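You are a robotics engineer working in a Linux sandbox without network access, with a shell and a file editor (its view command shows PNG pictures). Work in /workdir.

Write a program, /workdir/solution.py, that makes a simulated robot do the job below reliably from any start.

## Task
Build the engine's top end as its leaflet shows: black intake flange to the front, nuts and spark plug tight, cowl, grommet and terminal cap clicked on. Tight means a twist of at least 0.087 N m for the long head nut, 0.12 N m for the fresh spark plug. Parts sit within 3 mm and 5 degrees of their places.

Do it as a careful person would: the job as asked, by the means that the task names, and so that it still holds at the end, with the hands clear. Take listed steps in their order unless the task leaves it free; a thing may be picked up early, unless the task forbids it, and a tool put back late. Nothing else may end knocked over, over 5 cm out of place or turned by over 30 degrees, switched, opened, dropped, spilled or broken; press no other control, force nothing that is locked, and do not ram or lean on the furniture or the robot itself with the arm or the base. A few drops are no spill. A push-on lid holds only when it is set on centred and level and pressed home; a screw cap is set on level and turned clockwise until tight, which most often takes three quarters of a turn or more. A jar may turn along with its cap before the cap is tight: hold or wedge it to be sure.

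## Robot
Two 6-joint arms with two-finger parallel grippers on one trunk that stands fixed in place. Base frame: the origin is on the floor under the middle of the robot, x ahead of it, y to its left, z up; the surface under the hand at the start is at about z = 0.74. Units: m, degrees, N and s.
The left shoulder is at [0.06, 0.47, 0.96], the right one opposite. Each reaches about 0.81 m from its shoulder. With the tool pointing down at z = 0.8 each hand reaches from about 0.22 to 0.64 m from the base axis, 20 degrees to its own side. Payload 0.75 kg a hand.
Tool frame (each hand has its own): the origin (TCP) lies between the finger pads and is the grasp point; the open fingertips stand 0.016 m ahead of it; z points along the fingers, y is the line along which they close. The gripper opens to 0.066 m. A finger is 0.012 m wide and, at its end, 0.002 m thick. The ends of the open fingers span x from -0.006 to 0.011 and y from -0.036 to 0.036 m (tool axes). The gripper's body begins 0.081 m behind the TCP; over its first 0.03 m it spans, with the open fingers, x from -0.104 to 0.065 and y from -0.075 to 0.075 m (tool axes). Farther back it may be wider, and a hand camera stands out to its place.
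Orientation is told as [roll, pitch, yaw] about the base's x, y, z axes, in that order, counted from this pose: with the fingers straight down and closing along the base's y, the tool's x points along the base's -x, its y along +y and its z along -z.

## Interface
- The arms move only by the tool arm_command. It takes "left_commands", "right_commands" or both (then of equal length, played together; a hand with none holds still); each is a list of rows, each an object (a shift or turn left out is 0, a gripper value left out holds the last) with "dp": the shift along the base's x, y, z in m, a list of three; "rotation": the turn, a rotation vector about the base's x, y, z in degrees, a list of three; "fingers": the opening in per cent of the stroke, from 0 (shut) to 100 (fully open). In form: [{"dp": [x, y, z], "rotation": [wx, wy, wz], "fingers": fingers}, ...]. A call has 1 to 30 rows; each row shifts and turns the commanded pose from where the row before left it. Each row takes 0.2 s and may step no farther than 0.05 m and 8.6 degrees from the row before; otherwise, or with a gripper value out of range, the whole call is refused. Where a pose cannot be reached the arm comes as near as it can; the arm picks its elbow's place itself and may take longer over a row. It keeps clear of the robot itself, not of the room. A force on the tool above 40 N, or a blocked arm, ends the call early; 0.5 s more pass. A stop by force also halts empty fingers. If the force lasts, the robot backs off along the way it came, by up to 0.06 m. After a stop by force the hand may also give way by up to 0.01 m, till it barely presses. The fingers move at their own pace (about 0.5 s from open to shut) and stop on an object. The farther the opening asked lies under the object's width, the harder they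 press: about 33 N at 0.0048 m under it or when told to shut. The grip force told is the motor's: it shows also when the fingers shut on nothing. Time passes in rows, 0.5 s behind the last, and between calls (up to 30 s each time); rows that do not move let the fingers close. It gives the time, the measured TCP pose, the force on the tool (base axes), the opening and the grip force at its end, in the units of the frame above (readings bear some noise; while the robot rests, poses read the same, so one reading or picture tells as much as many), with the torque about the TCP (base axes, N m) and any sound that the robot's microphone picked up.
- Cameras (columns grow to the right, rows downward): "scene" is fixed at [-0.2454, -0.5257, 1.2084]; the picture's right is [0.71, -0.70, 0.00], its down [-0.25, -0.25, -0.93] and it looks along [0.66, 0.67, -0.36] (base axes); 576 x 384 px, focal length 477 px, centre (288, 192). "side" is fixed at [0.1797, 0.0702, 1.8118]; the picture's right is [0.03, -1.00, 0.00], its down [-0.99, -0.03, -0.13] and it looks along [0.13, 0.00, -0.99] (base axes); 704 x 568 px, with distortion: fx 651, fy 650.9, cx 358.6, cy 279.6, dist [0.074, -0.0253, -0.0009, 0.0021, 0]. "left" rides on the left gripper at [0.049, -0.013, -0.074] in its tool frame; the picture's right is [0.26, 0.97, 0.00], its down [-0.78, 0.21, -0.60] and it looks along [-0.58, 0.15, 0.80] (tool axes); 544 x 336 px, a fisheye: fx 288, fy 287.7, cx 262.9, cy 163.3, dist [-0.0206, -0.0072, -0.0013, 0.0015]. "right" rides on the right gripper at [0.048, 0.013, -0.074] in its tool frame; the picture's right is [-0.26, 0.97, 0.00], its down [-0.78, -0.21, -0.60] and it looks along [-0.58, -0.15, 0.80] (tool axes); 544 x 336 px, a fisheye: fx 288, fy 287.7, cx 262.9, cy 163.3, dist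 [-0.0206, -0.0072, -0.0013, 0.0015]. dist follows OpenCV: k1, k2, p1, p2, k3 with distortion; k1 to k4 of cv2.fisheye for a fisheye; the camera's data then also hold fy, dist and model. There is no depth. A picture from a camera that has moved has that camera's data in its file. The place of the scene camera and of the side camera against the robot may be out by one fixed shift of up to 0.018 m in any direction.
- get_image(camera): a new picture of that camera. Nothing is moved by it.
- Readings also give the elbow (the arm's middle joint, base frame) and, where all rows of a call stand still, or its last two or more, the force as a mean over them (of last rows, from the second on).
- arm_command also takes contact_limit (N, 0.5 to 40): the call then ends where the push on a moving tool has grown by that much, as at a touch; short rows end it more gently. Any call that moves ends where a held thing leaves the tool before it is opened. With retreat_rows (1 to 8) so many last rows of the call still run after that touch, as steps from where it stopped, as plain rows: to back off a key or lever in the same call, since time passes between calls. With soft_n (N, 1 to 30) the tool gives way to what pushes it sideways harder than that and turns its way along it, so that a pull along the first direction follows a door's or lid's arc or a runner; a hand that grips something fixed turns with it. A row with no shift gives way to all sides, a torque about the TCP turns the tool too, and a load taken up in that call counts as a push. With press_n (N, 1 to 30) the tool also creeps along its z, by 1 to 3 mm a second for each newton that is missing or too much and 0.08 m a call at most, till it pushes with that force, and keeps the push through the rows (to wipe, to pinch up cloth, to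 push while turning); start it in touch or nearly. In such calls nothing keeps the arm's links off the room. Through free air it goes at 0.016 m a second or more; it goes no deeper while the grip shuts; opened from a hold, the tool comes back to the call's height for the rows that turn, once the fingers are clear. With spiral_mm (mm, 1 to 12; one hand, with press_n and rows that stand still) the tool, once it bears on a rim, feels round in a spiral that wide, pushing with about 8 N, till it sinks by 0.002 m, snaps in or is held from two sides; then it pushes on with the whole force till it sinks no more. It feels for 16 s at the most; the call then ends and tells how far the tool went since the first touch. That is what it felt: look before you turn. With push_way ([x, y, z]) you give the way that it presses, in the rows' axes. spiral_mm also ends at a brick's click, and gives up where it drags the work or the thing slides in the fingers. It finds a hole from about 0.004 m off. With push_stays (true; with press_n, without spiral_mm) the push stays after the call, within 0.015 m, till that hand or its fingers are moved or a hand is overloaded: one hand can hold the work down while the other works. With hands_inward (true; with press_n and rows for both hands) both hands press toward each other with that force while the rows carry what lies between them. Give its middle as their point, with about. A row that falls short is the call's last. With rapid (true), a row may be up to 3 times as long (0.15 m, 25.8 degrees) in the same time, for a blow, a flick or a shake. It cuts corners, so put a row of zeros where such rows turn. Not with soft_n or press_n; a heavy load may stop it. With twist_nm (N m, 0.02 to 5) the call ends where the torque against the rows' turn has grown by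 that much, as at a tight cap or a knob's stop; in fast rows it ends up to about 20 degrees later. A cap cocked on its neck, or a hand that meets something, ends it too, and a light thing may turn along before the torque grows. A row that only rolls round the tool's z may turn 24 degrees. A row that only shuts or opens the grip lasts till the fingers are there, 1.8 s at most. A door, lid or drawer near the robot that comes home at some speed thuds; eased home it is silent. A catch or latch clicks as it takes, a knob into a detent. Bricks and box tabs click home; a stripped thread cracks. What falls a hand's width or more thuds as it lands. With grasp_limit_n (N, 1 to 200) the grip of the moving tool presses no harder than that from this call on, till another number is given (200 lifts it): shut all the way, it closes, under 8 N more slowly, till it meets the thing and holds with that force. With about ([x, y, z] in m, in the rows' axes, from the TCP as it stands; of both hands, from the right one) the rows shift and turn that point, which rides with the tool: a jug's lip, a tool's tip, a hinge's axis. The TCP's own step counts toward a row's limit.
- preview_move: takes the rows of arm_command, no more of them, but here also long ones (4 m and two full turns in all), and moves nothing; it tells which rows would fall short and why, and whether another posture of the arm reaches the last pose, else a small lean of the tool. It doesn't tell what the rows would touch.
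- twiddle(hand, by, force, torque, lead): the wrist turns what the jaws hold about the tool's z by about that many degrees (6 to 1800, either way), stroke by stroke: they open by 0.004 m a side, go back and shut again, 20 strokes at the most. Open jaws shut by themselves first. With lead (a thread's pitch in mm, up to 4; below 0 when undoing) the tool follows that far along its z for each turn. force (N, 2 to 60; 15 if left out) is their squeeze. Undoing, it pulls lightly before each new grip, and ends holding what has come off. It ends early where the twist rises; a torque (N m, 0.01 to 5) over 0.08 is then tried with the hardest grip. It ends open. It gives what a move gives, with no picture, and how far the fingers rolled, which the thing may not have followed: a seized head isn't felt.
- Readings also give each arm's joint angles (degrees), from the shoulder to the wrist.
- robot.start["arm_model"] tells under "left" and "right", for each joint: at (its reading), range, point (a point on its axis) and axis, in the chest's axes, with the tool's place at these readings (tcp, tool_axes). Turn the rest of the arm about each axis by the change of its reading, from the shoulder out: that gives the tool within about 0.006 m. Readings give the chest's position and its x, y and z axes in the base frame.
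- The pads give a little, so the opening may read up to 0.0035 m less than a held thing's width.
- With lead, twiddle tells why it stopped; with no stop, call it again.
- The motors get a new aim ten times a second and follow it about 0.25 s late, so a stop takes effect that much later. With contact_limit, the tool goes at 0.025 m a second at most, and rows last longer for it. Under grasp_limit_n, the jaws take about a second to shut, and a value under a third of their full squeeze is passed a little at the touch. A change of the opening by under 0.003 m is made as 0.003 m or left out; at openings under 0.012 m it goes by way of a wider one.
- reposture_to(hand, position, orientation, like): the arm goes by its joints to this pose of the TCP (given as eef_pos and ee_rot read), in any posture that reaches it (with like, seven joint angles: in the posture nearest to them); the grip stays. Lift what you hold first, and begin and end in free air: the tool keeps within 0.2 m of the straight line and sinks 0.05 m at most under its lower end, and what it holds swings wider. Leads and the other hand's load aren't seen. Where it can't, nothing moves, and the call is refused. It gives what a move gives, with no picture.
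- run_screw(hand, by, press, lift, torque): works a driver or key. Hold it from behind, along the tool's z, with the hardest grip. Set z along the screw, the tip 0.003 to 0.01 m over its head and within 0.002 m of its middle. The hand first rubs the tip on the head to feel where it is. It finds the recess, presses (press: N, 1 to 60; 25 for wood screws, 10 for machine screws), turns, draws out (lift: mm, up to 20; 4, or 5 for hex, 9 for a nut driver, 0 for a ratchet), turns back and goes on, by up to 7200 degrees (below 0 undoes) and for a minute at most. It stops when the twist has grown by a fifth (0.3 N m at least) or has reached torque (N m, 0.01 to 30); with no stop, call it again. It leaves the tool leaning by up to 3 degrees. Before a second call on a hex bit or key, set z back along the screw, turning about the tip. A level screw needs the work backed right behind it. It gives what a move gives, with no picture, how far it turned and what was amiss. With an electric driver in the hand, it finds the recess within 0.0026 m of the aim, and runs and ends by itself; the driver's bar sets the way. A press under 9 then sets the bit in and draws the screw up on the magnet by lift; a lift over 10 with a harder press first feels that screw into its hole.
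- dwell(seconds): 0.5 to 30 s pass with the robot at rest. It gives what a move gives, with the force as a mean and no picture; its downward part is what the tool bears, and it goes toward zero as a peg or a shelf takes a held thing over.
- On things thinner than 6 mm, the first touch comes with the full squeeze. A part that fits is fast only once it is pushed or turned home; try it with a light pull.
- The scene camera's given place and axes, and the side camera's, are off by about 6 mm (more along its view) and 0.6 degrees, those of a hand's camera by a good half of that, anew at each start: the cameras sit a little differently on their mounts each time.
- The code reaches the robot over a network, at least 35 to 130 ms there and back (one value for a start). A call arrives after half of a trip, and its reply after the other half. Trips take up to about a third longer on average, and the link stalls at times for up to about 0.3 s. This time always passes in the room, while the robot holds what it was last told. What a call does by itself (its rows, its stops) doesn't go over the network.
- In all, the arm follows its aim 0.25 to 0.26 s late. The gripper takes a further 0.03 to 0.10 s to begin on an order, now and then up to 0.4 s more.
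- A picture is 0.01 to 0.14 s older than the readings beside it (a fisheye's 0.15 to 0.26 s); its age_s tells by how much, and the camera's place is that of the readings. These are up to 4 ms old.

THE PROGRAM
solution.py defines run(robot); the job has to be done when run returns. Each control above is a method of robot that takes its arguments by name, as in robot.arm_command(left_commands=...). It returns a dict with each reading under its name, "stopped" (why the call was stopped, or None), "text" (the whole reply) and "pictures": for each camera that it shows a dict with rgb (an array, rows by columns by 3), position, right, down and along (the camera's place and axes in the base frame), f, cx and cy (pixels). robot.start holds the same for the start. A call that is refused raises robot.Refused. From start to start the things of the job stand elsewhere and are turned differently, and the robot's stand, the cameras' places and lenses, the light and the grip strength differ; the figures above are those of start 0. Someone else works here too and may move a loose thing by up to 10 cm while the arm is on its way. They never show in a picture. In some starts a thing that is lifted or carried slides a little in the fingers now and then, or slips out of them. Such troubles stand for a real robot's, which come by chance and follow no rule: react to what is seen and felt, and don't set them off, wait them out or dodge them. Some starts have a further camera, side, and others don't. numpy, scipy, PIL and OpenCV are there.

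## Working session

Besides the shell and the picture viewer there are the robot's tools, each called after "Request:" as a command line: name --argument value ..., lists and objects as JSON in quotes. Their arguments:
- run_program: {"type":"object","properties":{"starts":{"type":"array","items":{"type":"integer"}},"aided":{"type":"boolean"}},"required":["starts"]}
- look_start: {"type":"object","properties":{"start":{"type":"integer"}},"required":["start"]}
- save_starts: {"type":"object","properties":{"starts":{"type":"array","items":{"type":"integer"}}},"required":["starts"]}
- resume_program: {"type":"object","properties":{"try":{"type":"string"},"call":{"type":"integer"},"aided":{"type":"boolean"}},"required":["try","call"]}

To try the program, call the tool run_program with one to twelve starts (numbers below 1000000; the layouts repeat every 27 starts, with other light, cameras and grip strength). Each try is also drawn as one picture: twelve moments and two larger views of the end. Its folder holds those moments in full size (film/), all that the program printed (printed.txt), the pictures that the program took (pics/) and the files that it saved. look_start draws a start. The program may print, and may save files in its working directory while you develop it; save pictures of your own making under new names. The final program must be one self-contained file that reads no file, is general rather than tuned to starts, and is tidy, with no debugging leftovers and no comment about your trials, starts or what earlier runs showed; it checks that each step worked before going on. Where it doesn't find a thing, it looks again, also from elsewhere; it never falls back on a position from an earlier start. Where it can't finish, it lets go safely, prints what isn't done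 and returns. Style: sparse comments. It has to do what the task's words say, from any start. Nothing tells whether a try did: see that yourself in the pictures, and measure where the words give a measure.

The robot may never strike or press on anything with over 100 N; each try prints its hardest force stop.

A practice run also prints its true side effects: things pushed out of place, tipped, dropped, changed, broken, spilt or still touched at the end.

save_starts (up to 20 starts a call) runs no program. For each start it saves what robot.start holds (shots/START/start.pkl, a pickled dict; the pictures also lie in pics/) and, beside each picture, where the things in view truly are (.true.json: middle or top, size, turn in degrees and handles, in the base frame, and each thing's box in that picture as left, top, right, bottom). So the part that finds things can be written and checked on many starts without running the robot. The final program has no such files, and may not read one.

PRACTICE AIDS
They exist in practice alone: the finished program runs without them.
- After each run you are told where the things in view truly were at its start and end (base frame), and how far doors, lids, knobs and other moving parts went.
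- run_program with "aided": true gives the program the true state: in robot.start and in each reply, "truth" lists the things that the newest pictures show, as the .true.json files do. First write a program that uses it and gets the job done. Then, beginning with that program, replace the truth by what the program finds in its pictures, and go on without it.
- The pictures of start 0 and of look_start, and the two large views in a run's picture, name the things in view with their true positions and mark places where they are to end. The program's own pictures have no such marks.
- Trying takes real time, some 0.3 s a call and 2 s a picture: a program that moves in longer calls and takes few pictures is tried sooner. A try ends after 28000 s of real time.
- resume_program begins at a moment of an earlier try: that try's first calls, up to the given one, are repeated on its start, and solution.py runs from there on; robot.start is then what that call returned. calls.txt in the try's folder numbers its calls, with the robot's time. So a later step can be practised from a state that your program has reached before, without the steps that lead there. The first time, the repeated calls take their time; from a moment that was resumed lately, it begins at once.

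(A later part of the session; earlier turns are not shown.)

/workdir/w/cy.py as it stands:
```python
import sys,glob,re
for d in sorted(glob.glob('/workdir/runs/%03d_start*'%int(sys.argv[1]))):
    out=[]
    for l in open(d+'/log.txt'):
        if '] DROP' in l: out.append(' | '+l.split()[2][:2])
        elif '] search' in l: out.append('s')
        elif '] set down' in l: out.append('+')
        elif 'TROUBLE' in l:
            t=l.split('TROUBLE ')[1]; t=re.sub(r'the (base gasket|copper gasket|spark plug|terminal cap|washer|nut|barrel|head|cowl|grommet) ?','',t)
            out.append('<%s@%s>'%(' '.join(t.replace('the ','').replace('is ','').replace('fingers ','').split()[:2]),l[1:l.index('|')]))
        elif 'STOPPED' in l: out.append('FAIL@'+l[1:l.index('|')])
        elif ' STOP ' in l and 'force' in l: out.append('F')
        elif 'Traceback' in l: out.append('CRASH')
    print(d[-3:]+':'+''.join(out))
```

Request:
run_program --starts '[623,624,625,626,627,628,629,630,631,632,633,634]' --aided true

```text
start 623: the program ran to its end; ended at 2667 s after 1887 calls; force stops 0; side effects: none; picture: runs/065_start623/film.png
truly, at the start (base frame, m): base gasket middle [0.41, 0.241, 0.755], turned -93.0 degrees; cylinder barrel middle [0.63, 0.108, 0.764], turned -116.0 degrees; copper head gasket middle [0.403, 0.161, 0.756], turned -89.0 degrees; cylinder head middle [0.549, 0.26, 0.754], turned -14.0 degrees; head washer middle [0.385, -0.179, 0.756], turned -90.0 degrees; head washer middle [0.385, -0.223, 0.756], turned -90.0 degrees; head washer middle [0.388, -0.255, 0.747], turned -95.0 degrees; head washer middle [0.385, -0.311, 0.756], turned -90.0 degrees; long head nut middle [0.476, -0.105, 0.745], turned -70.0 degrees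; long head nut middle [0.558, -0.128, 0.745], turned 104.0 degrees; long head nut middle [0.441, -0.159, 0.748], turned -113.0 degrees; long head nut middle [0.531, -0.322, 0.745], turned -89.0 degrees; fresh spark plug middle [0.515, -0.17, 0.767], turned -90.0 degrees; red cowl middle [0.506, -0.248, 0.761], turned -81.0 degrees; cowl grommet middle [0.596, -0.185, 0.747], turned 154.0 degrees; terminal cap middle [0.66, -0.203, 0.749], turned 107.0 degrees
truly, at the end (base frame, m): base gasket middle [0.41, 0.241, 0.755], turned -93.0 degrees; cylinder barrel middle [0.63, 0.108, 0.764], turned -116.0 degrees; copper head gasket middle [0.403, 0.161, 0.756], turned -89.0 degrees; cylinder head middle [0.549, 0.26, 0.754], turned -14.0 degrees; head washer middle [0.382, -0.179, 0.756], turned -86.0 degrees; head washer middle [0.385, -0.223, 0.756], turned -90.0 degrees; head washer middle [0.386, -0.266, 0.756], turned 158.0 degrees; head washer middle [0.437, -0.255, 0.746], turned -56.0 degrees; long head nut middle [0.476, -0.105, 0.745], turned -71.0 degrees; long head nut middle [0.558, -0.128, 0.745], turned 104.0 degrees; long head nut middle [0.441, -0.159, 0.748], turned -113.0 degrees; long head nut middle [0.531, -0.322, 0.745], turned -89.0 degrees; fresh spark plug middle [0.515, -0.17, 0.767], turned -90.0 degrees; red cowl middle [0.506, -0.248, 0.761], turned -81.0 degrees; cowl grommet middle [0.596, -0.185, 0.747], turned 154.0 degrees; terminal cap middle [0.66, -0.203, 0.749], turned 107.0 degrees
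done 0 t=2667 real 3031 cpu 410

start 624: the program ran to its end; ended at 2513 s after 1814 calls; force stops 0; side effects: none; picture: runs/065_start624/film.png
truly, at the start (base frame, m): base gasket middle [0.305, 0.3, 0.756], turned -90.0 degrees; cylinder barrel middle [0.408, 0.139, 0.764], turned -94.0 degrees; copper head gasket middle [0.305, 0.21, 0.756], turned -90.0 degrees; cylinder head middle [0.503, 0.331, 0.754], turned -72.0 degrees; head washer middle [0.285, -0.129, 0.756], turned -90.0 degrees; head washer middle [0.285, -0.173, 0.756], turned -90.0 degrees; head washer middle [0.284, -0.23, 0.747], turned -76.0 degrees; head washer middle [0.285, -0.261, 0.756], turned -90.0 degrees; long head nut middle [0.369, -0.14, 0.748], turned -85.0 degrees; long head nut middle [0.349, -0.182, 0.745], turned 177.0 degrees; long head nut middle [0.424, -0.178, 0.748], turned -92.0 degrees; long head nut middle [0.225, -0.141, 0.748], turned -91.0 degrees; fresh spark plug middle [0.415, -0.12, 0.767], turned -90.0 degrees; red cowl middle [0.445, -0.248, 0.761], turned -81.0 degrees; cowl grommet middle [0.537, -0.063, 0.747], turned -108.0 degrees; terminal cap middle [0.63, -0.148, 0.749], turned 27.0 degrees
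truly, at the end (base frame, m): base gasket middle [0.305, 0.3, 0.756], turned -90.0 degrees; cylinder barrel middle [0.408, 0.139, 0.764], turned -94.0 degrees; copper head gasket middle [0.305, 0.21, 0.756], turned -90.0 degrees; cylinder head middle [0.503, 0.331, 0.754], turned -72.0 degrees; head washer middle [0.285, -0.216, 0.756], turned 68.0 degrees; head washer middle [0.285, -0.173, 0.756], turned -90.0 degrees; head washer middle [0.325, -0.244, 0.741], turned -72.0 degrees; head washer middle [0.285, -0.261, 0.756], turned -90.0 degrees; long head nut middle [0.369, -0.14, 0.748], turned -85.0 degrees; long head nut middle [0.349, -0.182, 0.745], turned 177.0 degrees; long head nut middle [0.424, -0.178, 0.748], turned -92.0 degrees; long head nut middle [0.225, -0.141, 0.748], turned -91.0 degrees; fresh spark plug middle [0.415, -0.12, 0.767], turned -90.0 degrees; red cowl middle [0.445, -0.248, 0.761], turned -81.0 degrees; cowl grommet middle [0.537, -0.063, 0.747], turned -108.0 degrees; terminal cap middle [0.63, -0.148, 0.749], turned 27.0 degrees
done 0 t=2513 real 3038 cpu 439

start 625: the program ran to its end; ended at 3017 s after 2354 calls; force stops 0; side effects: none; picture: runs/065_start625/film.png
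truly, at the start (base frame, m): base gasket middle [0.355, 0.25, 0.756], turned -90.0 degrees; cylinder barrel middle [0.488, 0.148, 0.764], turned 98.0 degrees; copper head gasket middle [0.355, 0.16, 0.756], turned -90.0 degrees; cylinder head middle [0.484, 0.265, 0.754], turned -14.0 degrees; head washer middle [0.335, -0.179, 0.756], turned -90.0 degrees; head washer middle [0.335, -0.223, 0.756], turned -90.0 degrees; head washer middle [0.335, -0.267, 0.756], turned -90.0 degrees; head washer middle [0.335, -0.311, 0.756], turned -90.0 degrees; long head nut middle [0.518, -0.12, 0.745], turned 139.0 degrees; long head nut middle [0.512, -0.195, 0.748], turned -96.0 degrees; long head nut middle [0.294, -0.261, 0.748], turned -53.0 degrees; long head nut middle [0.283, -0.204, 0.748], turned -72.0 degrees; fresh spark plug middle [0.465, -0.17, 0.767], turned -90.0 degrees; red cowl middle [0.49, -0.285, 0.761], turned -126.0 degrees; cowl grommet middle [0.609, -0.062, 0.747], turned -76.0 degrees; terminal cap middle [0.571, -0.293, 0.756], turned -119.0 degrees
truly, at the end (base frame, m): base gasket middle [0.355, 0.25, 0.756], turned -90.0 degrees; cylinder barrel middle [0.488, 0.148, 0.764], turned 98.0 degrees; copper head gasket middle [0.355, 0.16, 0.756], turned -90.0 degrees; cylinder head middle [0.484, 0.265, 0.754], turned -14.0 degrees; head washer middle [0.335, -0.179, 0.756], turned -90.0 degrees; head washer middle [0.335, -0.223, 0.756], turned -90.0 degrees; head washer middle [0.335, -0.267, 0.756], turned -90.0 degrees; head washer middle [0.335, -0.311, 0.756], turned -90.0 degrees; long head nut middle [0.43, 0.209, 0.748], turned -2.0 degrees; long head nut middle [0.511, -0.195, 0.748], turned -94.0 degrees; long head nut middle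 [0.294, -0.261, 0.748], turned -53.0 degrees; long head nut middle [0.511, -0.092, 0.749], turned -112.0 degrees; fresh spark plug middle [0.465, -0.17, 0.767], turned -90.0 degrees; red cowl middle [0.491, -0.286, 0.761], turned -125.0 degrees; cowl grommet middle [0.609, -0.062, 0.747], turned -76.0 degrees; terminal cap middle [0.571, -0.293, 0.756], turned -119.0 degrees
done 0 t=3017 real 3004 cpu 247

start 626: the program ran to its end; ended at 3032 s after 2267 calls; force stops 0; side effects: top end nut0 on the floor; picture: runs/065_start626/film.png
truly, at the start (base frame, m): base gasket middle [0.305, 0.25, 0.756], turned -90.0 degrees; cylinder barrel middle [0.423, 0.116, 0.764], turned 26.0 degrees; copper head gasket middle [0.305, 0.16, 0.756], turned -90.0 degrees; cylinder head middle [0.513, 0.237, 0.754], turned 164.0 degrees; head washer middle [0.285, -0.179, 0.756], turned -90.0 degrees; head washer middle [0.285, -0.223, 0.756], turned -90.0 degrees; head washer middle [0.285, -0.267, 0.756], turned -90.0 degrees; head washer middle [0.285, -0.311, 0.756], turned -90.0 degrees; long head nut middle [0.364, -0.19, 0.748], turned -111.0 degrees; long head nut middle [0.374, -0.107, 0.748], turned -95.0 degrees; long head nut middle [0.273, -0.135, 0.748], turned -74.0 degrees; long head nut middle [0.348, -0.254, 0.745], turned 90.0 degrees; fresh spark plug middle [0.415, -0.199, 0.749], turned 177.0 degrees; red cowl middle [0.435, -0.299, 0.761], turned -77.0 degrees; cowl grommet middle [0.548, -0.117, 0.747], turned -99.0 degrees; terminal cap middle [0.485, -0.201, 0.749], turned -111.0 degrees
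truly, at the end (base frame, m): base gasket middle [0.305, 0.25, 0.756], turned -90.0 degrees; cylinder barrel middle [0.423, 0.116, 0.764], turned 26.0 degrees; copper head gasket middle [0.305, 0.16, 0.756], turned -90.0 degrees; cylinder head middle [0.513, 0.237, 0.754], turned 164.0 degrees; head washer middle [0.285, -0.179, 0.756], turned -90.0 degrees; head washer middle [0.285, -0.223, 0.756], turned -90.0 degrees; head washer middle [0.285, -0.267, 0.756], turned -90.0 degrees; head washer middle [0.285, -0.311, 0.756], turned -90.0 degrees; long head nut middle [0.25, 0.31, 0.005], turned 49.0 degrees; long head nut middle [0.354, -0.304, 0.745], turned -30.0 degrees; long head nut middle [0.268, -0.083, 0.748], turned -91.0 degrees; long head nut middle [0.295, -0.081, 0.745], turned -89.0 degrees; fresh spark plug middle [0.415, -0.199, 0.749], turned 180.0 degrees; red cowl middle [0.435, -0.299, 0.761], turned -77.0 degrees; cowl grommet middle [0.548, -0.117, 0.747], turned -99.0 degrees; terminal cap middle [0.485, -0.201, 0.749], turned -111.0 degrees
done 0 t=3032 real 3050 cpu 298

start 627: the program ran to its end; ended at 3026 s after 2329 calls; force stops 0; side effects: none; picture: runs/065_start627/film.png
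truly, at the start (base frame, m): base gasket middle [0.306, 0.257, 0.756], turned -88.0 degrees; cylinder barrel middle [0.534, 0.265, 0.764], turned -66.0 degrees; copper head gasket middle [0.305, 0.16, 0.756], turned -90.0 degrees; cylinder head middle [0.424, 0.289, 0.754], turned 166.0 degrees; head washer middle [0.285, -0.179, 0.756], turned -90.0 degrees; head washer middle [0.288, -0.21, 0.747], turned -88.0 degrees; head washer middle [0.286, -0.252, 0.747], turned -89.0 degrees; head washer middle [0.285, -0.296, 0.747], turned -77.0 degrees; long head nut middle [0.233, -0.061, 0.748], turned -127.0 degrees; long head nut middle [0.33, -0.17, 0.748], turned -79.0 degrees; long head nut middle [0.365, -0.179, 0.748], turned -85.0 degrees; long head nut middle [0.335, -0.29, 0.745], turned -144.0 degrees; fresh spark plug middle [0.415, -0.17, 0.767], turned -90.0 degrees; red cowl middle [0.416, -0.27, 0.761], turned -142.0 degrees; cowl grommet middle [0.527, -0.171, 0.747], turned -83.0 degrees; terminal cap middle [0.553, -0.264, 0.756], turned -97.0 degrees
truly, at the end (base frame, m): base gasket middle [0.306, 0.257, 0.756], turned -88.0 degrees; cylinder barrel middle [0.534, 0.265, 0.764], turned -66.0 degrees; copper head gasket middle [0.305, 0.16, 0.756], turned -90.0 degrees; cylinder head middle [0.424, 0.289, 0.754], turned 166.0 degrees; head washer middle [0.285, -0.179, 0.756], turned -90.0 degrees; head washer middle [0.288, -0.21, 0.747], turned -88.0 degrees; head washer middle [0.286, -0.252, 0.747], turned -89.0 degrees; head washer middle [0.285, -0.296, 0.747], turned -77.0 degrees; long head nut middle [0.371, -0.194, 0.745], turned 123.0 degrees; long head nut middle [0.326, -0.106, 0.745], turned -141.0 degrees; long head nut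 middle [0.208, -0.042, 0.745], turned -135.0 degrees; long head nut middle [0.286, -0.036, 0.745], turned -12.0 degrees; fresh spark plug middle [0.415, -0.17, 0.767], turned -90.0 degrees; red cowl middle [0.472, -0.243, 0.761], turned -90.0 degrees; cowl grommet middle [0.527, -0.171, 0.747], turned -83.0 degrees; terminal cap middle [0.553, -0.264, 0.756], turned -97.0 degrees
done 0 t=3026 real 3055 cpu 330

start 628: the program ran to its end; ended at 2602 s after 1862 calls; force stops 0; side effects: none; picture: runs/065_start628/film.png
truly, at the start (base frame, m): base gasket middle [0.403, 0.196, 0.756], turned -94.0 degrees; cylinder barrel middle [0.596, 0.061, 0.764], turned -140.0 degrees; copper head gasket middle [0.405, 0.11, 0.756], turned -90.0 degrees; cylinder head middle [0.55, 0.219, 0.754], turned 139.0 degrees; head washer middle [0.385, -0.229, 0.756], turned -90.0 degrees; head washer middle [0.382, -0.287, 0.747], turned -90.0 degrees; head washer middle [0.383, -0.326, 0.752], turned -89.0 degrees; head washer middle [0.385, -0.361, 0.756], turned -90.0 degrees; long head nut middle [0.449, -0.215, 0.745], turned -132.0 degrees; long head nut middle [0.344, -0.21, 0.748], turned -87.0 degrees; long head nut middle [0.439, -0.288, 0.748], turned -110.0 degrees; long head nut middle [0.476, -0.258, 0.748], turned -95.0 degrees; fresh spark plug middle [0.515, -0.22, 0.767], turned -90.0 degrees; red cowl middle [0.544, -0.314, 0.761], turned 2.0 degrees; cowl grommet middle [0.631, -0.183, 0.747], turned -55.0 degrees; terminal cap middle [0.672, -0.286, 0.756], turned -55.0 degrees
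truly, at the end (base frame, m): base gasket middle [0.403, 0.196, 0.756], turned -94.0 degrees; cylinder barrel middle [0.596, 0.061, 0.764], turned -140.0 degrees; copper head gasket middle [0.405, 0.11, 0.756], turned -90.0 degrees; cylinder head middle [0.55, 0.219, 0.754], turned 139.0 degrees; head washer middle [0.385, -0.229, 0.756], turned -90.0 degrees; head washer middle [0.382, -0.287, 0.747], turned -90.0 degrees; head washer middle [0.383, -0.326, 0.752], turned -89.0 degrees; head washer middle [0.385, -0.361, 0.756], turned -90.0 degrees; long head nut middle [0.396, -0.188, 0.745], turned -7.0 degrees; long head nut middle [0.344, -0.21, 0.748], turned -87.0 degrees; long head nut middle [0.439, -0.288, 0.748], turned -110.0 degrees; long head nut middle [0.471, -0.269, 0.748], turned -97.0 degrees; fresh spark plug middle [0.442, -0.206, 0.749], turned 28.0 degrees; red cowl middle [0.544, -0.333, 0.761], turned 4.0 degrees; cowl grommet middle [0.631, -0.183, 0.747], turned -55.0 degrees; terminal cap middle [0.672, -0.286, 0.756], turned -55.0 degrees
done 0 t=2602 real 3011 cpu 546

start 629: the program ran to its end; ended at 2664 s after 1855 calls; force stops 0; side effects: none; picture: runs/065_start629/film.png
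truly, at the start (base frame, m): base gasket middle [0.355, 0.3, 0.756], turned -90.0 degrees; cylinder barrel middle [0.47, 0.189, 0.764], turned -116.0 degrees; copper head gasket middle [0.355, 0.21, 0.756], turned -90.0 degrees; cylinder head middle [0.665, 0.211, 0.754], turned 5.0 degrees; head washer middle [0.329, -0.142, 0.747], turned -87.0 degrees; head washer middle [0.335, -0.173, 0.756], turned -90.0 degrees; head washer middle [0.335, -0.217, 0.756], turned -90.0 degrees; head washer middle [0.339, -0.248, 0.747], turned -95.0 degrees; long head nut middle [0.416, -0.012, 0.748], turned -93.0 degrees; long head nut middle [0.385, -0.205, 0.748], turned -104.0 degrees; long head nut middle [0.371, -0.252, 0.745], turned -28.0 degrees; long head nut middle [0.379, -0.13, 0.748], turned -115.0 degrees; fresh spark plug middle [0.44, -0.102, 0.749], turned -111.0 degrees; red cowl middle [0.467, -0.232, 0.761], turned -143.0 degrees; cowl grommet middle [0.527, -0.125, 0.747], turned -109.0 degrees; terminal cap middle [0.58, -0.117, 0.756], turned -88.0 degrees
truly, at the end (base frame, m): base gasket middle [0.355, 0.3, 0.756], turned -90.0 degrees; cylinder barrel middle [0.47, 0.189, 0.764], turned -116.0 degrees; copper head gasket middle [0.355, 0.21, 0.756], turned -90.0 degrees; cylinder head middle [0.665, 0.211, 0.754], turned 5.0 degrees; head washer middle [0.329, -0.142, 0.747], turned -87.0 degrees; head washer middle [0.335, -0.173, 0.756], turned -90.0 degrees; head washer middle [0.335, -0.217, 0.756], turned -90.0 degrees; head washer middle [0.339, -0.248, 0.747], turned -95.0 degrees; long head nut middle [0.416, -0.012, 0.748], turned -93.0 degrees; long head nut middle [0.385, -0.205, 0.748], turned -104.0 degrees; long head nut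 middle [0.371, -0.252, 0.745], turned -28.0 degrees; long head nut middle [0.32, -0.058, 0.748], turned -114.0 degrees; fresh spark plug middle [0.528, -0.101, 0.749], turned -178.0 degrees; red cowl middle [0.467, -0.232, 0.761], turned -143.0 degrees; cowl grommet middle [0.363, -0.028, 0.747], turned -123.0 degrees; terminal cap middle [0.426, -0.161, 0.749], turned 91.0 degrees
done 0 t=2664 real 3067 cpu 490

start 630: the program ran to its end; ended at 2461 s after 1679 calls; force stops 0; side effects: none; picture: runs/065_start630/film.png
truly, at the start (base frame, m): base gasket middle [0.355, 0.2, 0.756], turned -90.0 degrees; cylinder barrel middle [0.446, 0.143, 0.764], turned -70.0 degrees; copper head gasket middle [0.356, 0.113, 0.756], turned -86.0 degrees; cylinder head middle [0.331, 0.292, 0.754], turned 174.0 degrees; head washer middle [0.335, -0.229, 0.756], turned -90.0 degrees; head washer middle [0.335, -0.273, 0.756], turned -90.0 degrees; head washer middle [0.332, -0.328, 0.75], turned -95.0 degrees; head washer middle [0.335, -0.361, 0.756], turned -90.0 degrees; long head nut middle [0.476, -0.169, 0.748], turned -101.0 degrees; long head nut middle [0.28, -0.235, 0.748], turned -67.0 degrees; long head nut middle [0.286, -0.276, 0.745], turned -169.0 degrees; long head nut middle [0.446, -0.276, 0.745], turned -167.0 degrees; fresh spark plug middle [0.465, -0.22, 0.767], turned -90.0 degrees; red cowl middle [0.485, -0.354, 0.761], turned -86.0 degrees; cowl grommet middle [0.579, -0.167, 0.747], turned -58.0 degrees; terminal cap middle [0.704, -0.268, 0.749], turned 40.0 degrees
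truly, at the end (base frame, m): base gasket middle [0.355, 0.2, 0.756], turned -90.0 degrees; cylinder barrel middle [0.446, 0.143, 0.764], turned -70.0 degrees; copper head gasket middle [0.356, 0.113, 0.756], turned -86.0 degrees; cylinder head middle [0.331, 0.292, 0.754], turned 174.0 degrees; head washer middle [0.335, -0.229, 0.756], turned -90.0 degrees; head washer middle [0.335, -0.273, 0.756], turned -90.0 degrees; head washer middle [0.332, -0.328, 0.75], turned -95.0 degrees; head washer middle [0.335, -0.361, 0.756], turned -90.0 degrees; long head nut middle [0.476, -0.169, 0.748], turned -101.0 degrees; long head nut middle [0.28, -0.235, 0.748], turned -67.0 degrees; long head nut middle [0.286, -0.276, 0.745], turned -169.0 degrees; long head nut middle [0.446, -0.276, 0.745], turned -167.0 degrees; fresh spark plug middle [0.465, -0.22, 0.767], turned -90.0 degrees; red cowl middle [0.484, -0.354, 0.761], turned -86.0 degrees; cowl grommet middle [0.424, -0.187, 0.747], turned -157.0 degrees; terminal cap middle [0.565, -0.189, 0.756], turned -109.0 degrees
done 0 t=2461 real 3023 cpu 522

start 631: the program ran to its end; ended at 1093 s after 914 calls; force stops 0; side effects: none; picture: runs/065_start631/film.png
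truly, at the start (base frame, m): base gasket middle [0.355, 0.3, 0.756], turned -90.0 degrees; cylinder barrel middle [0.458, 0.206, 0.764], turned 29.0 degrees; copper head gasket middle [0.355, 0.21, 0.756], turned -90.0 degrees; cylinder head middle [0.637, 0.314, 0.754], turned -28.0 degrees; head washer middle [0.336, -0.129, 0.756], turned -90.0 degrees; head washer middle [0.329, -0.161, 0.747], turned -91.0 degrees; head washer middle [0.335, -0.217, 0.756], turned -90.0 degrees; head washer middle [0.335, -0.261, 0.756], turned -90.0 degrees; long head nut middle [0.404, -0.016, 0.745], turned 96.0 degrees; long head nut middle [0.382, -0.167, 0.745], turned 137.0 degrees; long head nut middle [0.288, -0.209, 0.748], turned -64.0 degrees; long head nut middle [0.431, -0.275, 0.748], turned -86.0 degrees; fresh spark plug middle [0.465, -0.12, 0.767], turned -90.0 degrees; red cowl middle [0.463, -0.207, 0.761], turned -106.0 degrees; cowl grommet middle [0.527, -0.103, 0.747], turned -96.0 degrees; terminal cap middle [0.558, -0.184, 0.756], turned -70.0 degrees
truly, at the end (base frame, m): base gasket middle [0.366, 0.28, 0.75], turned -90.0 degrees; cylinder barrel middle [0.458, 0.206, 0.764], turned 29.0 degrees; copper head gasket middle [0.355, 0.21, 0.756], turned -91.0 degrees; cylinder head middle [0.637, 0.314, 0.754], turned -28.0 degrees; head washer middle [0.336, -0.129, 0.756], turned -90.0 degrees; head washer middle [0.329, -0.161, 0.747], turned -91.0 degrees; head washer middle [0.335, -0.217, 0.756], turned -90.0 degrees; head washer middle [0.335, -0.261, 0.756], turned -90.0 degrees; long head nut middle [0.404, -0.016, 0.745], turned 96.0 degrees; long head nut middle [0.382, -0.167, 0.745], turned 137.0 degrees; long head nut middle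 [0.288, -0.209, 0.748], turned -64.0 degrees; long head nut middle [0.431, -0.275, 0.748], turned -86.0 degrees; fresh spark plug middle [0.465, -0.12, 0.767], turned -90.0 degrees; red cowl middle [0.463, -0.207, 0.761], turned -106.0 degrees; cowl grommet middle [0.527, -0.103, 0.747], turned -96.0 degrees; terminal cap middle [0.558, -0.184, 0.756], turned -70.0 degrees
done 0 t=1093 real 1105 cpu 85

start 632: the program ran to its end; ended at 3243 s after 2671 calls; force stops 6, the hardest at 49 N; side effects: none; picture: runs/065_start632/film.png
truly, at the start (base frame, m): base gasket middle [0.303, 0.402, 0.756], turned -89.0 degrees; cylinder barrel middle [0.446, 0.316, 0.764], turned -131.0 degrees; copper head gasket middle [0.305, 0.31, 0.756], turned -90.0 degrees; cylinder head middle [0.486, 0.421, 0.754], turned 111.0 degrees; head washer middle [0.285, -0.029, 0.756], turned -90.0 degrees; head washer middle [0.286, -0.06, 0.747], turned -92.0 degrees; head washer middle [0.285, -0.117, 0.756], turned -90.0 degrees; head washer middle [0.285, -0.161, 0.756], turned -90.0 degrees; long head nut middle [0.369, 0.052, 0.745], turned -179.0 degrees; long head nut middle [0.352, -0.09, 0.748], turned -120.0 degrees; long head nut middle [0.334, -0.033, 0.745], turned -161.0 degrees; long head nut middle [0.463, -0.033, 0.748], turned -105.0 degrees; fresh spark plug middle [0.415, -0.02, 0.767], turned -90.0 degrees; red cowl middle [0.445, -0.126, 0.761], turned -105.0 degrees; cowl grommet middle [0.542, 0.074, 0.747], turned -97.0 degrees; terminal cap middle [0.521, -0.039, 0.756], turned -60.0 degrees
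truly, at the end (base frame, m): base gasket middle [0.303, 0.402, 0.756], turned -89.0 degrees; cylinder barrel middle [0.446, 0.316, 0.764], turned -131.0 degrees; copper head gasket middle [0.307, 0.31, 0.756], turned -90.0 degrees; cylinder head middle [0.486, 0.421, 0.754], turned 111.0 degrees; head washer middle [0.285, -0.029, 0.756], turned -90.0 degrees; head washer middle [0.286, -0.06, 0.747], turned -92.0 degrees; head washer middle [0.285, -0.117, 0.756], turned -90.0 degrees; head washer middle [0.285, -0.161, 0.756], turned -90.0 degrees; long head nut middle [0.369, 0.052, 0.745], turned -179.0 degrees; long head nut middle [0.352, -0.09, 0.748], turned -120.0 degrees; long head nut middle [0.334, -0.033, 0.745], turned -161.0 degrees; long head nut middle [0.463, -0.033, 0.748], turned -105.0 degrees; fresh spark plug middle [0.415, -0.02, 0.767], turned -90.0 degrees; red cowl middle [0.445, -0.126, 0.761], turned -105.0 degrees; cowl grommet middle [0.542, 0.074, 0.747], turned -97.0 degrees; terminal cap middle [0.521, -0.039, 0.756], turned -60.0 degrees
done 0 t=3243 real 3094 cpu 179

start 633: the program ran to its end; ended at 2577 s after 1679 calls; force stops 0; side effects: none; picture: runs/065_start633/film.png
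truly, at the start (base frame, m): base gasket middle [0.355, 0.3, 0.756], turned -90.0 degrees; cylinder barrel middle [0.446, 0.32, 0.764], turned 69.0 degrees; copper head gasket middle [0.355, 0.21, 0.756], turned -90.0 degrees; cylinder head middle [0.477, 0.185, 0.754], turned -100.0 degrees; head washer middle [0.335, -0.129, 0.756], turned -90.0 degrees; head washer middle [0.333, -0.186, 0.747], turned -92.0 degrees; head washer middle [0.335, -0.217, 0.756], turned -90.0 degrees; head washer middle [0.335, -0.261, 0.756], turned -90.0 degrees; long head nut middle [0.415, -0.042, 0.745], turned -21.0 degrees; long head nut middle [0.359, -0.087, 0.748], turned -54.0 degrees; long head nut middle [0.298, -0.144, 0.748], turned -95.0 degrees; long head nut middle [0.401, -0.24, 0.745], turned 37.0 degrees; fresh spark plug middle [0.465, -0.12, 0.767], turned -90.0 degrees; red cowl middle [0.468, -0.237, 0.761], turned -80.0 degrees; cowl grommet middle [0.565, -0.083, 0.747], turned -71.0 degrees; terminal cap middle [0.629, -0.158, 0.756], turned -119.0 degrees
truly, at the end (base frame, m): base gasket middle [0.355, 0.3, 0.756], turned -90.0 degrees; cylinder barrel middle [0.446, 0.32, 0.764], turned 69.0 degrees; copper head gasket middle [0.355, 0.21, 0.756], turned -90.0 degrees; cylinder head middle [0.477, 0.185, 0.754], turned -100.0 degrees; head washer middle [0.335, -0.129, 0.756], turned -90.0 degrees; head washer middle [0.333, -0.186, 0.747], turned -92.0 degrees; head washer middle [0.335, -0.217, 0.756], turned -90.0 degrees; head washer middle [0.335, -0.261, 0.756], turned -90.0 degrees; long head nut middle [0.415, -0.042, 0.745], turned -21.0 degrees; long head nut middle [0.359, -0.087, 0.748], turned -54.0 degrees; long head nut middle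 [0.298, -0.144, 0.748], turned -95.0 degrees; long head nut middle [0.397, -0.244, 0.745], turned 42.0 degrees; fresh spark plug middle [0.355, -0.025, 0.763], turned -150.0 degrees; red cowl middle [0.409, -0.283, 0.762], turned -3.0 degrees; cowl grommet middle [0.464, -0.194, 0.747], turned -56.0 degrees; terminal cap middle [0.629, -0.158, 0.756], turned -119.0 degrees
done 0 t=2577 real 3050 cpu 581

start 634: the program ran to its end; ended at 2861 s after 2095 calls; force stops 0; side effects: none; picture: runs/065_start634/film.png
truly, at the start (base frame, m): base gasket middle [0.355, 0.3, 0.756], turned -90.0 degrees; cylinder barrel middle [0.47, 0.19, 0.764], turned 45.0 degrees; copper head gasket middle [0.355, 0.215, 0.756], turned -91.0 degrees; cylinder head middle [0.437, 0.315, 0.754], turned 93.0 degrees; head washer middle [0.335, -0.129, 0.756], turned -90.0 degrees; head washer middle [0.335, -0.173, 0.756], turned -90.0 degrees; head washer middle [0.337, -0.229, 0.747], turned -103.0 degrees; head washer middle [0.335, -0.261, 0.756], turned -90.0 degrees; long head nut middle [0.482, -0.074, 0.748], turned -112.0 degrees; long head nut middle [0.4, -0.129, 0.745], turned -133.0 degrees; long head nut middle [0.283, -0.144, 0.748], turned -65.0 degrees; long head nut middle [0.491, -0.162, 0.748], turned -125.0 degrees; fresh spark plug middle [0.465, -0.12, 0.767], turned -90.0 degrees; red cowl middle [0.477, -0.236, 0.761], turned -93.0 degrees; cowl grommet middle [0.618, -0.142, 0.747], turned -105.0 degrees; terminal cap middle [0.59, -0.245, 0.749], turned -154.0 degrees
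truly, at the end (base frame, m): base gasket middle [0.355, 0.3, 0.756], turned -90.0 degrees; cylinder barrel middle [0.536, 0.117, 0.774], turned -34.0 degrees; copper head gasket middle [0.353, 0.215, 0.756], turned -88.0 degrees; cylinder head middle [0.433, 0.298, 0.754], turned 70.0 degrees; head washer middle [0.335, -0.129, 0.756], turned -90.0 degrees; head washer middle [0.335, -0.173, 0.756], turned -90.0 degrees; head washer middle [0.337, -0.229, 0.747], turned -103.0 degrees; head washer middle [0.335, -0.261, 0.756], turned -90.0 degrees; long head nut middle [0.482, -0.074, 0.748], turned -112.0 degrees; long head nut middle [0.4, -0.129, 0.745], turned -133.0 degrees; long head nut middle [0.283, -0.144, 0.748], turned -65.0 degrees; long head nut middle [0.491, -0.162, 0.748], turned -125.0 degrees; fresh spark plug middle [0.465, -0.12, 0.767], turned -90.0 degrees; red cowl middle [0.477, -0.236, 0.761], turned -93.0 degrees; cowl grommet middle [0.618, -0.142, 0.747], turned -105.0 degrees; terminal cap middle [0.59, -0.245, 0.749], turned -154.0 degrees
done 0 t=2861 real 3031 cpu 413
```

```bash
cd /workdir; ls; ls w; wc -l w/src/*; cat w/build.sh; python w/cy.py 65 2>&1 | head -150
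```

```text
pics
runs
shots
solution.py
start0
w
__pycache__
a.png
a1.py
a2.py
a3.py
a4.py
a5.py
a6.py
a7.py
a8.py
at.py
b.png
b50.py
b51.py
b52.py
b56.py
b57.py
b58.py
b59.py
b60.py
b61.py
b62.py
b64.py
b65.py
base0.py
base1.py
base2.py
build.sh
cal.pkl
cal2.pkl
cal3.pkl
cv.py
cy.py
dev.py
devhook.py
dr.sh
e1.py
e10.py
e11.py
e12.py
e13.py
e14.py
e15.py
e2.py
e3.py
e4.py
e5.py
e6.py
e7.py
e8.py
e9.py
ed.py
eng.pkl
ex.py
f1.py
f2.py
fit0.py
full.py
g1.py
g2.py
g3.py
g4.py
g5.py
g6.py
h1.py
h2.py
h3.py
h4.py
h5.py
h6.py
h7.py
h8.py
i1.py
i2.py
i3.py
i4.py
i5.py
i6.py
i7.py
k1.py
k2.py
kin.py
l2.py
l3.py
lab.py
lg.sh
lint.py
lr.sh
lw.py
lw.sh
m.png
m1.png
m2.png
mask.pkl
mont.py
p1.py
p2.py
p3.py
pl.py
ps.py
pz.py
pz2.py
q1.py
q2.py
q3.py
q4.py
q5.py
q6.py
q7.py
q8.py
q9.py
r1.py
r10.py
r2.py
r3.py
r4.py
r5.py
r6.py
r7.py
r8.py
r9.py
rp.py
sets.pkl
sh.py
slips.py
sm.py
solution_052.py
solution_063.py
src
src_049b
src_052b
src_057
src_059
src_060
src_063
src_old1
t1.py
t2.py
t3.py
t4.py
t5.py
t6.py
t7.py
t8.py
t9.py
tc.py
th.py
tip.pkl
tr.py
trace.py
tv.py
u1.py
u2.py
u3.py
u4.py
u5.py
u6.py
u7.py
v1.py
v10.py
v11.py
v12.py
v13.py
v14.py
v15.py
v2.py
v3.py
v4.py
v5.py
v6.py
v7.py
v8.py
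v9.py
w1.py
w2.py
w3.py
w4.py
w5.py
w6.py
w7.py
w8.py
wa.sh
wc.py
wm.py
wm0.pkl
wm1.pkl
wm2.py
wm3.py
ws.py
x1.py
x10.py
x11.py
x12.py
x13.py
x2.pkl
x2.py
x3.py
x4.py
x5.py
x6.py
x7.py
x8.py
x9.py
xm.py
y1.py
y2.py
y3.py
y4.py
y5.py
y6.py
y7.py
y8.py
y9.py
z1.py
   140 w/src/a_geom.py
   134 w/src/b_solid.py
   261 w/src/c_parts.py
   200 w/src/d_vision.py
   272 w/src/e_arm.py
   150 w/src/f_room.py
   246 w/src/g_find.py
   123 w/src/h_start.py
   244 w/src/j_bench.py
   123 w/src/k_plan.py
   345 w/src/m_hands.py
   173 w/src/n_run.py
  2411 total
#!/bin/bash
# build.sh [exp file]: dev build; without an argument the final program
cd /workdir
if [ -n "$1" ]; then cat w/src/[a-y]_*.py w/devhook.py "$@" > solution.py
else cat w/src/[a-y]_*.py | grep -vE '^\s*(log|shot)\(' > solution.py; fi
python -c "import ast;ast.parse(open('solution.py').read())"
623: | wa+ | wa+ | wa+ | wa+ | wa+ | wa+ | wa+ | wa+ | wa+ | wa+ | wa<seems to@1164><no longer@1177>+ | wa<slipped from@1321>+ | wa+ | wa+<slipped from@1557> | wassssssssssFAIL@1845+
624:<slipped from@226>+ | wa+ | wa+ | wa+ | wa<slipped from@642> | wa+ | wa+ | wa<slipped from@918>+ | wa+ | wa+ | wa<slipped from@1247>+ | wa+ | wa<slipped from@1473>+ | wa+ | wa+ | wa+
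625:+<no longer@239> | nu | nu<no longer@370> | nu+ | nu+ | nu | nu<lab not@645>+ | nu+ | nu+<no longer@874>+<no longer@944> | nu++ | nu+ | nu+ | nu | nu+ | nu | nu+ | nu+ | nu+<no longer@1654> | nu | nu+ | nu<no longer@1842><no longer@1872>sss+ | nu+ | nu<no longer@2169><no longer@2199>sss | nu
626: | nu+ | nusss+ | nu+ | nu+ | nu+ | nu++ | nu++ | nu<no longer@1066>+ | nu+ | nu | nussss<no longer@1452>ss<no longer@1505>ssFAIL@1552 | nu+ | nuss<slipped from@1808>+ | nu++ | nu | nu++ | nu | nu+
627: | nu | nussss | nu | nu | nu | nu<missed@643><no longer@656> | nu | nu | nu | nu | nu | nu | nussss | nu+ | nu | nu | nu | nu | nu | nu | nu | nu | nusss | nu | nu | nu | nu | nu+ | nu | nu | nu | nu | nu
628: | sp+ | sp+ | sp+ | sp+ | sp | sp | sps | sp | sp | sp | spsssss+ | sp | sp | spssssss | sp+ | sp | sp | sp | sp | sp+<slipped from@1753> | sp | sp
629:+ | sp+ | sp | te+ | te+ | sp<no longer@599>ssssssssssFAIL@836+ | te+ | te+ | te | te+ | te+ | tessssss+ | te+ | te | te+
630:+ | te | te | te<no longer@413> | te | gr+<no longer@569> | gr | gr+ | gr<no longer@767> | te | te | te+ | te+ | gr | gr<slipped from@1210>+<slipped from@1291> | gr | gr | te | te | te+ | te+
631: | ba | bass | ba | ba | ba+ | ba | bassss<missed@758><missed@786><no arm@804><no arm@822><no arm@840><no arm@858><no arm@876><no arm@894><no arm@912>FAIL@912
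632: | co+ | co+ | co<missed@458><slipped from@486>sssss+ | cosssss<missed@915><slipped from@945>+ | co | co<missed@1145><missed@1176><slipped from@1203>sssss<missed@1396><slipped from@1425><slipped from@1477>+ | co+ | co<slipped from@1725>+ | co | cosssss<slipped from@2059> | co<slipped from@2156><missed@2205><missed@2244><missed@2281><missed@2321><missed@2350>+ | coF<left arm@2501>F<left arm@2512>F<left arm@2523>F<left arm@2534>F<left arm@2545>F<left arm@2556>+
633: | co | co | co | co<seems to@374><no longer@387> | gr<missed@493><missed@531><missed@567><missed@600> | gr | gr+<no longer@751> | gr | co | co<right arm@922>+ | co<no longer@1053><missed@1082><seems to@1099><right arm@1129>ssss<missed@1322><no arm@1344><no arm@1366><no arm@1388><no arm@1410>FAIL@1410+<no longer@1460> | gr+<no longer@1575> | gr+
634: | he<seems to@251><no longer@264> | he | he | he | he | ba | ba | bassssssssssFAIL@842 | he | he | he | he+<no longer@1087> | he | he | he | he | he<left arm@1373> | he | he | he | he | he | he | he | he | he<no longer@1853><no longer@1866><no longer@1901> | he | he | he | he
```

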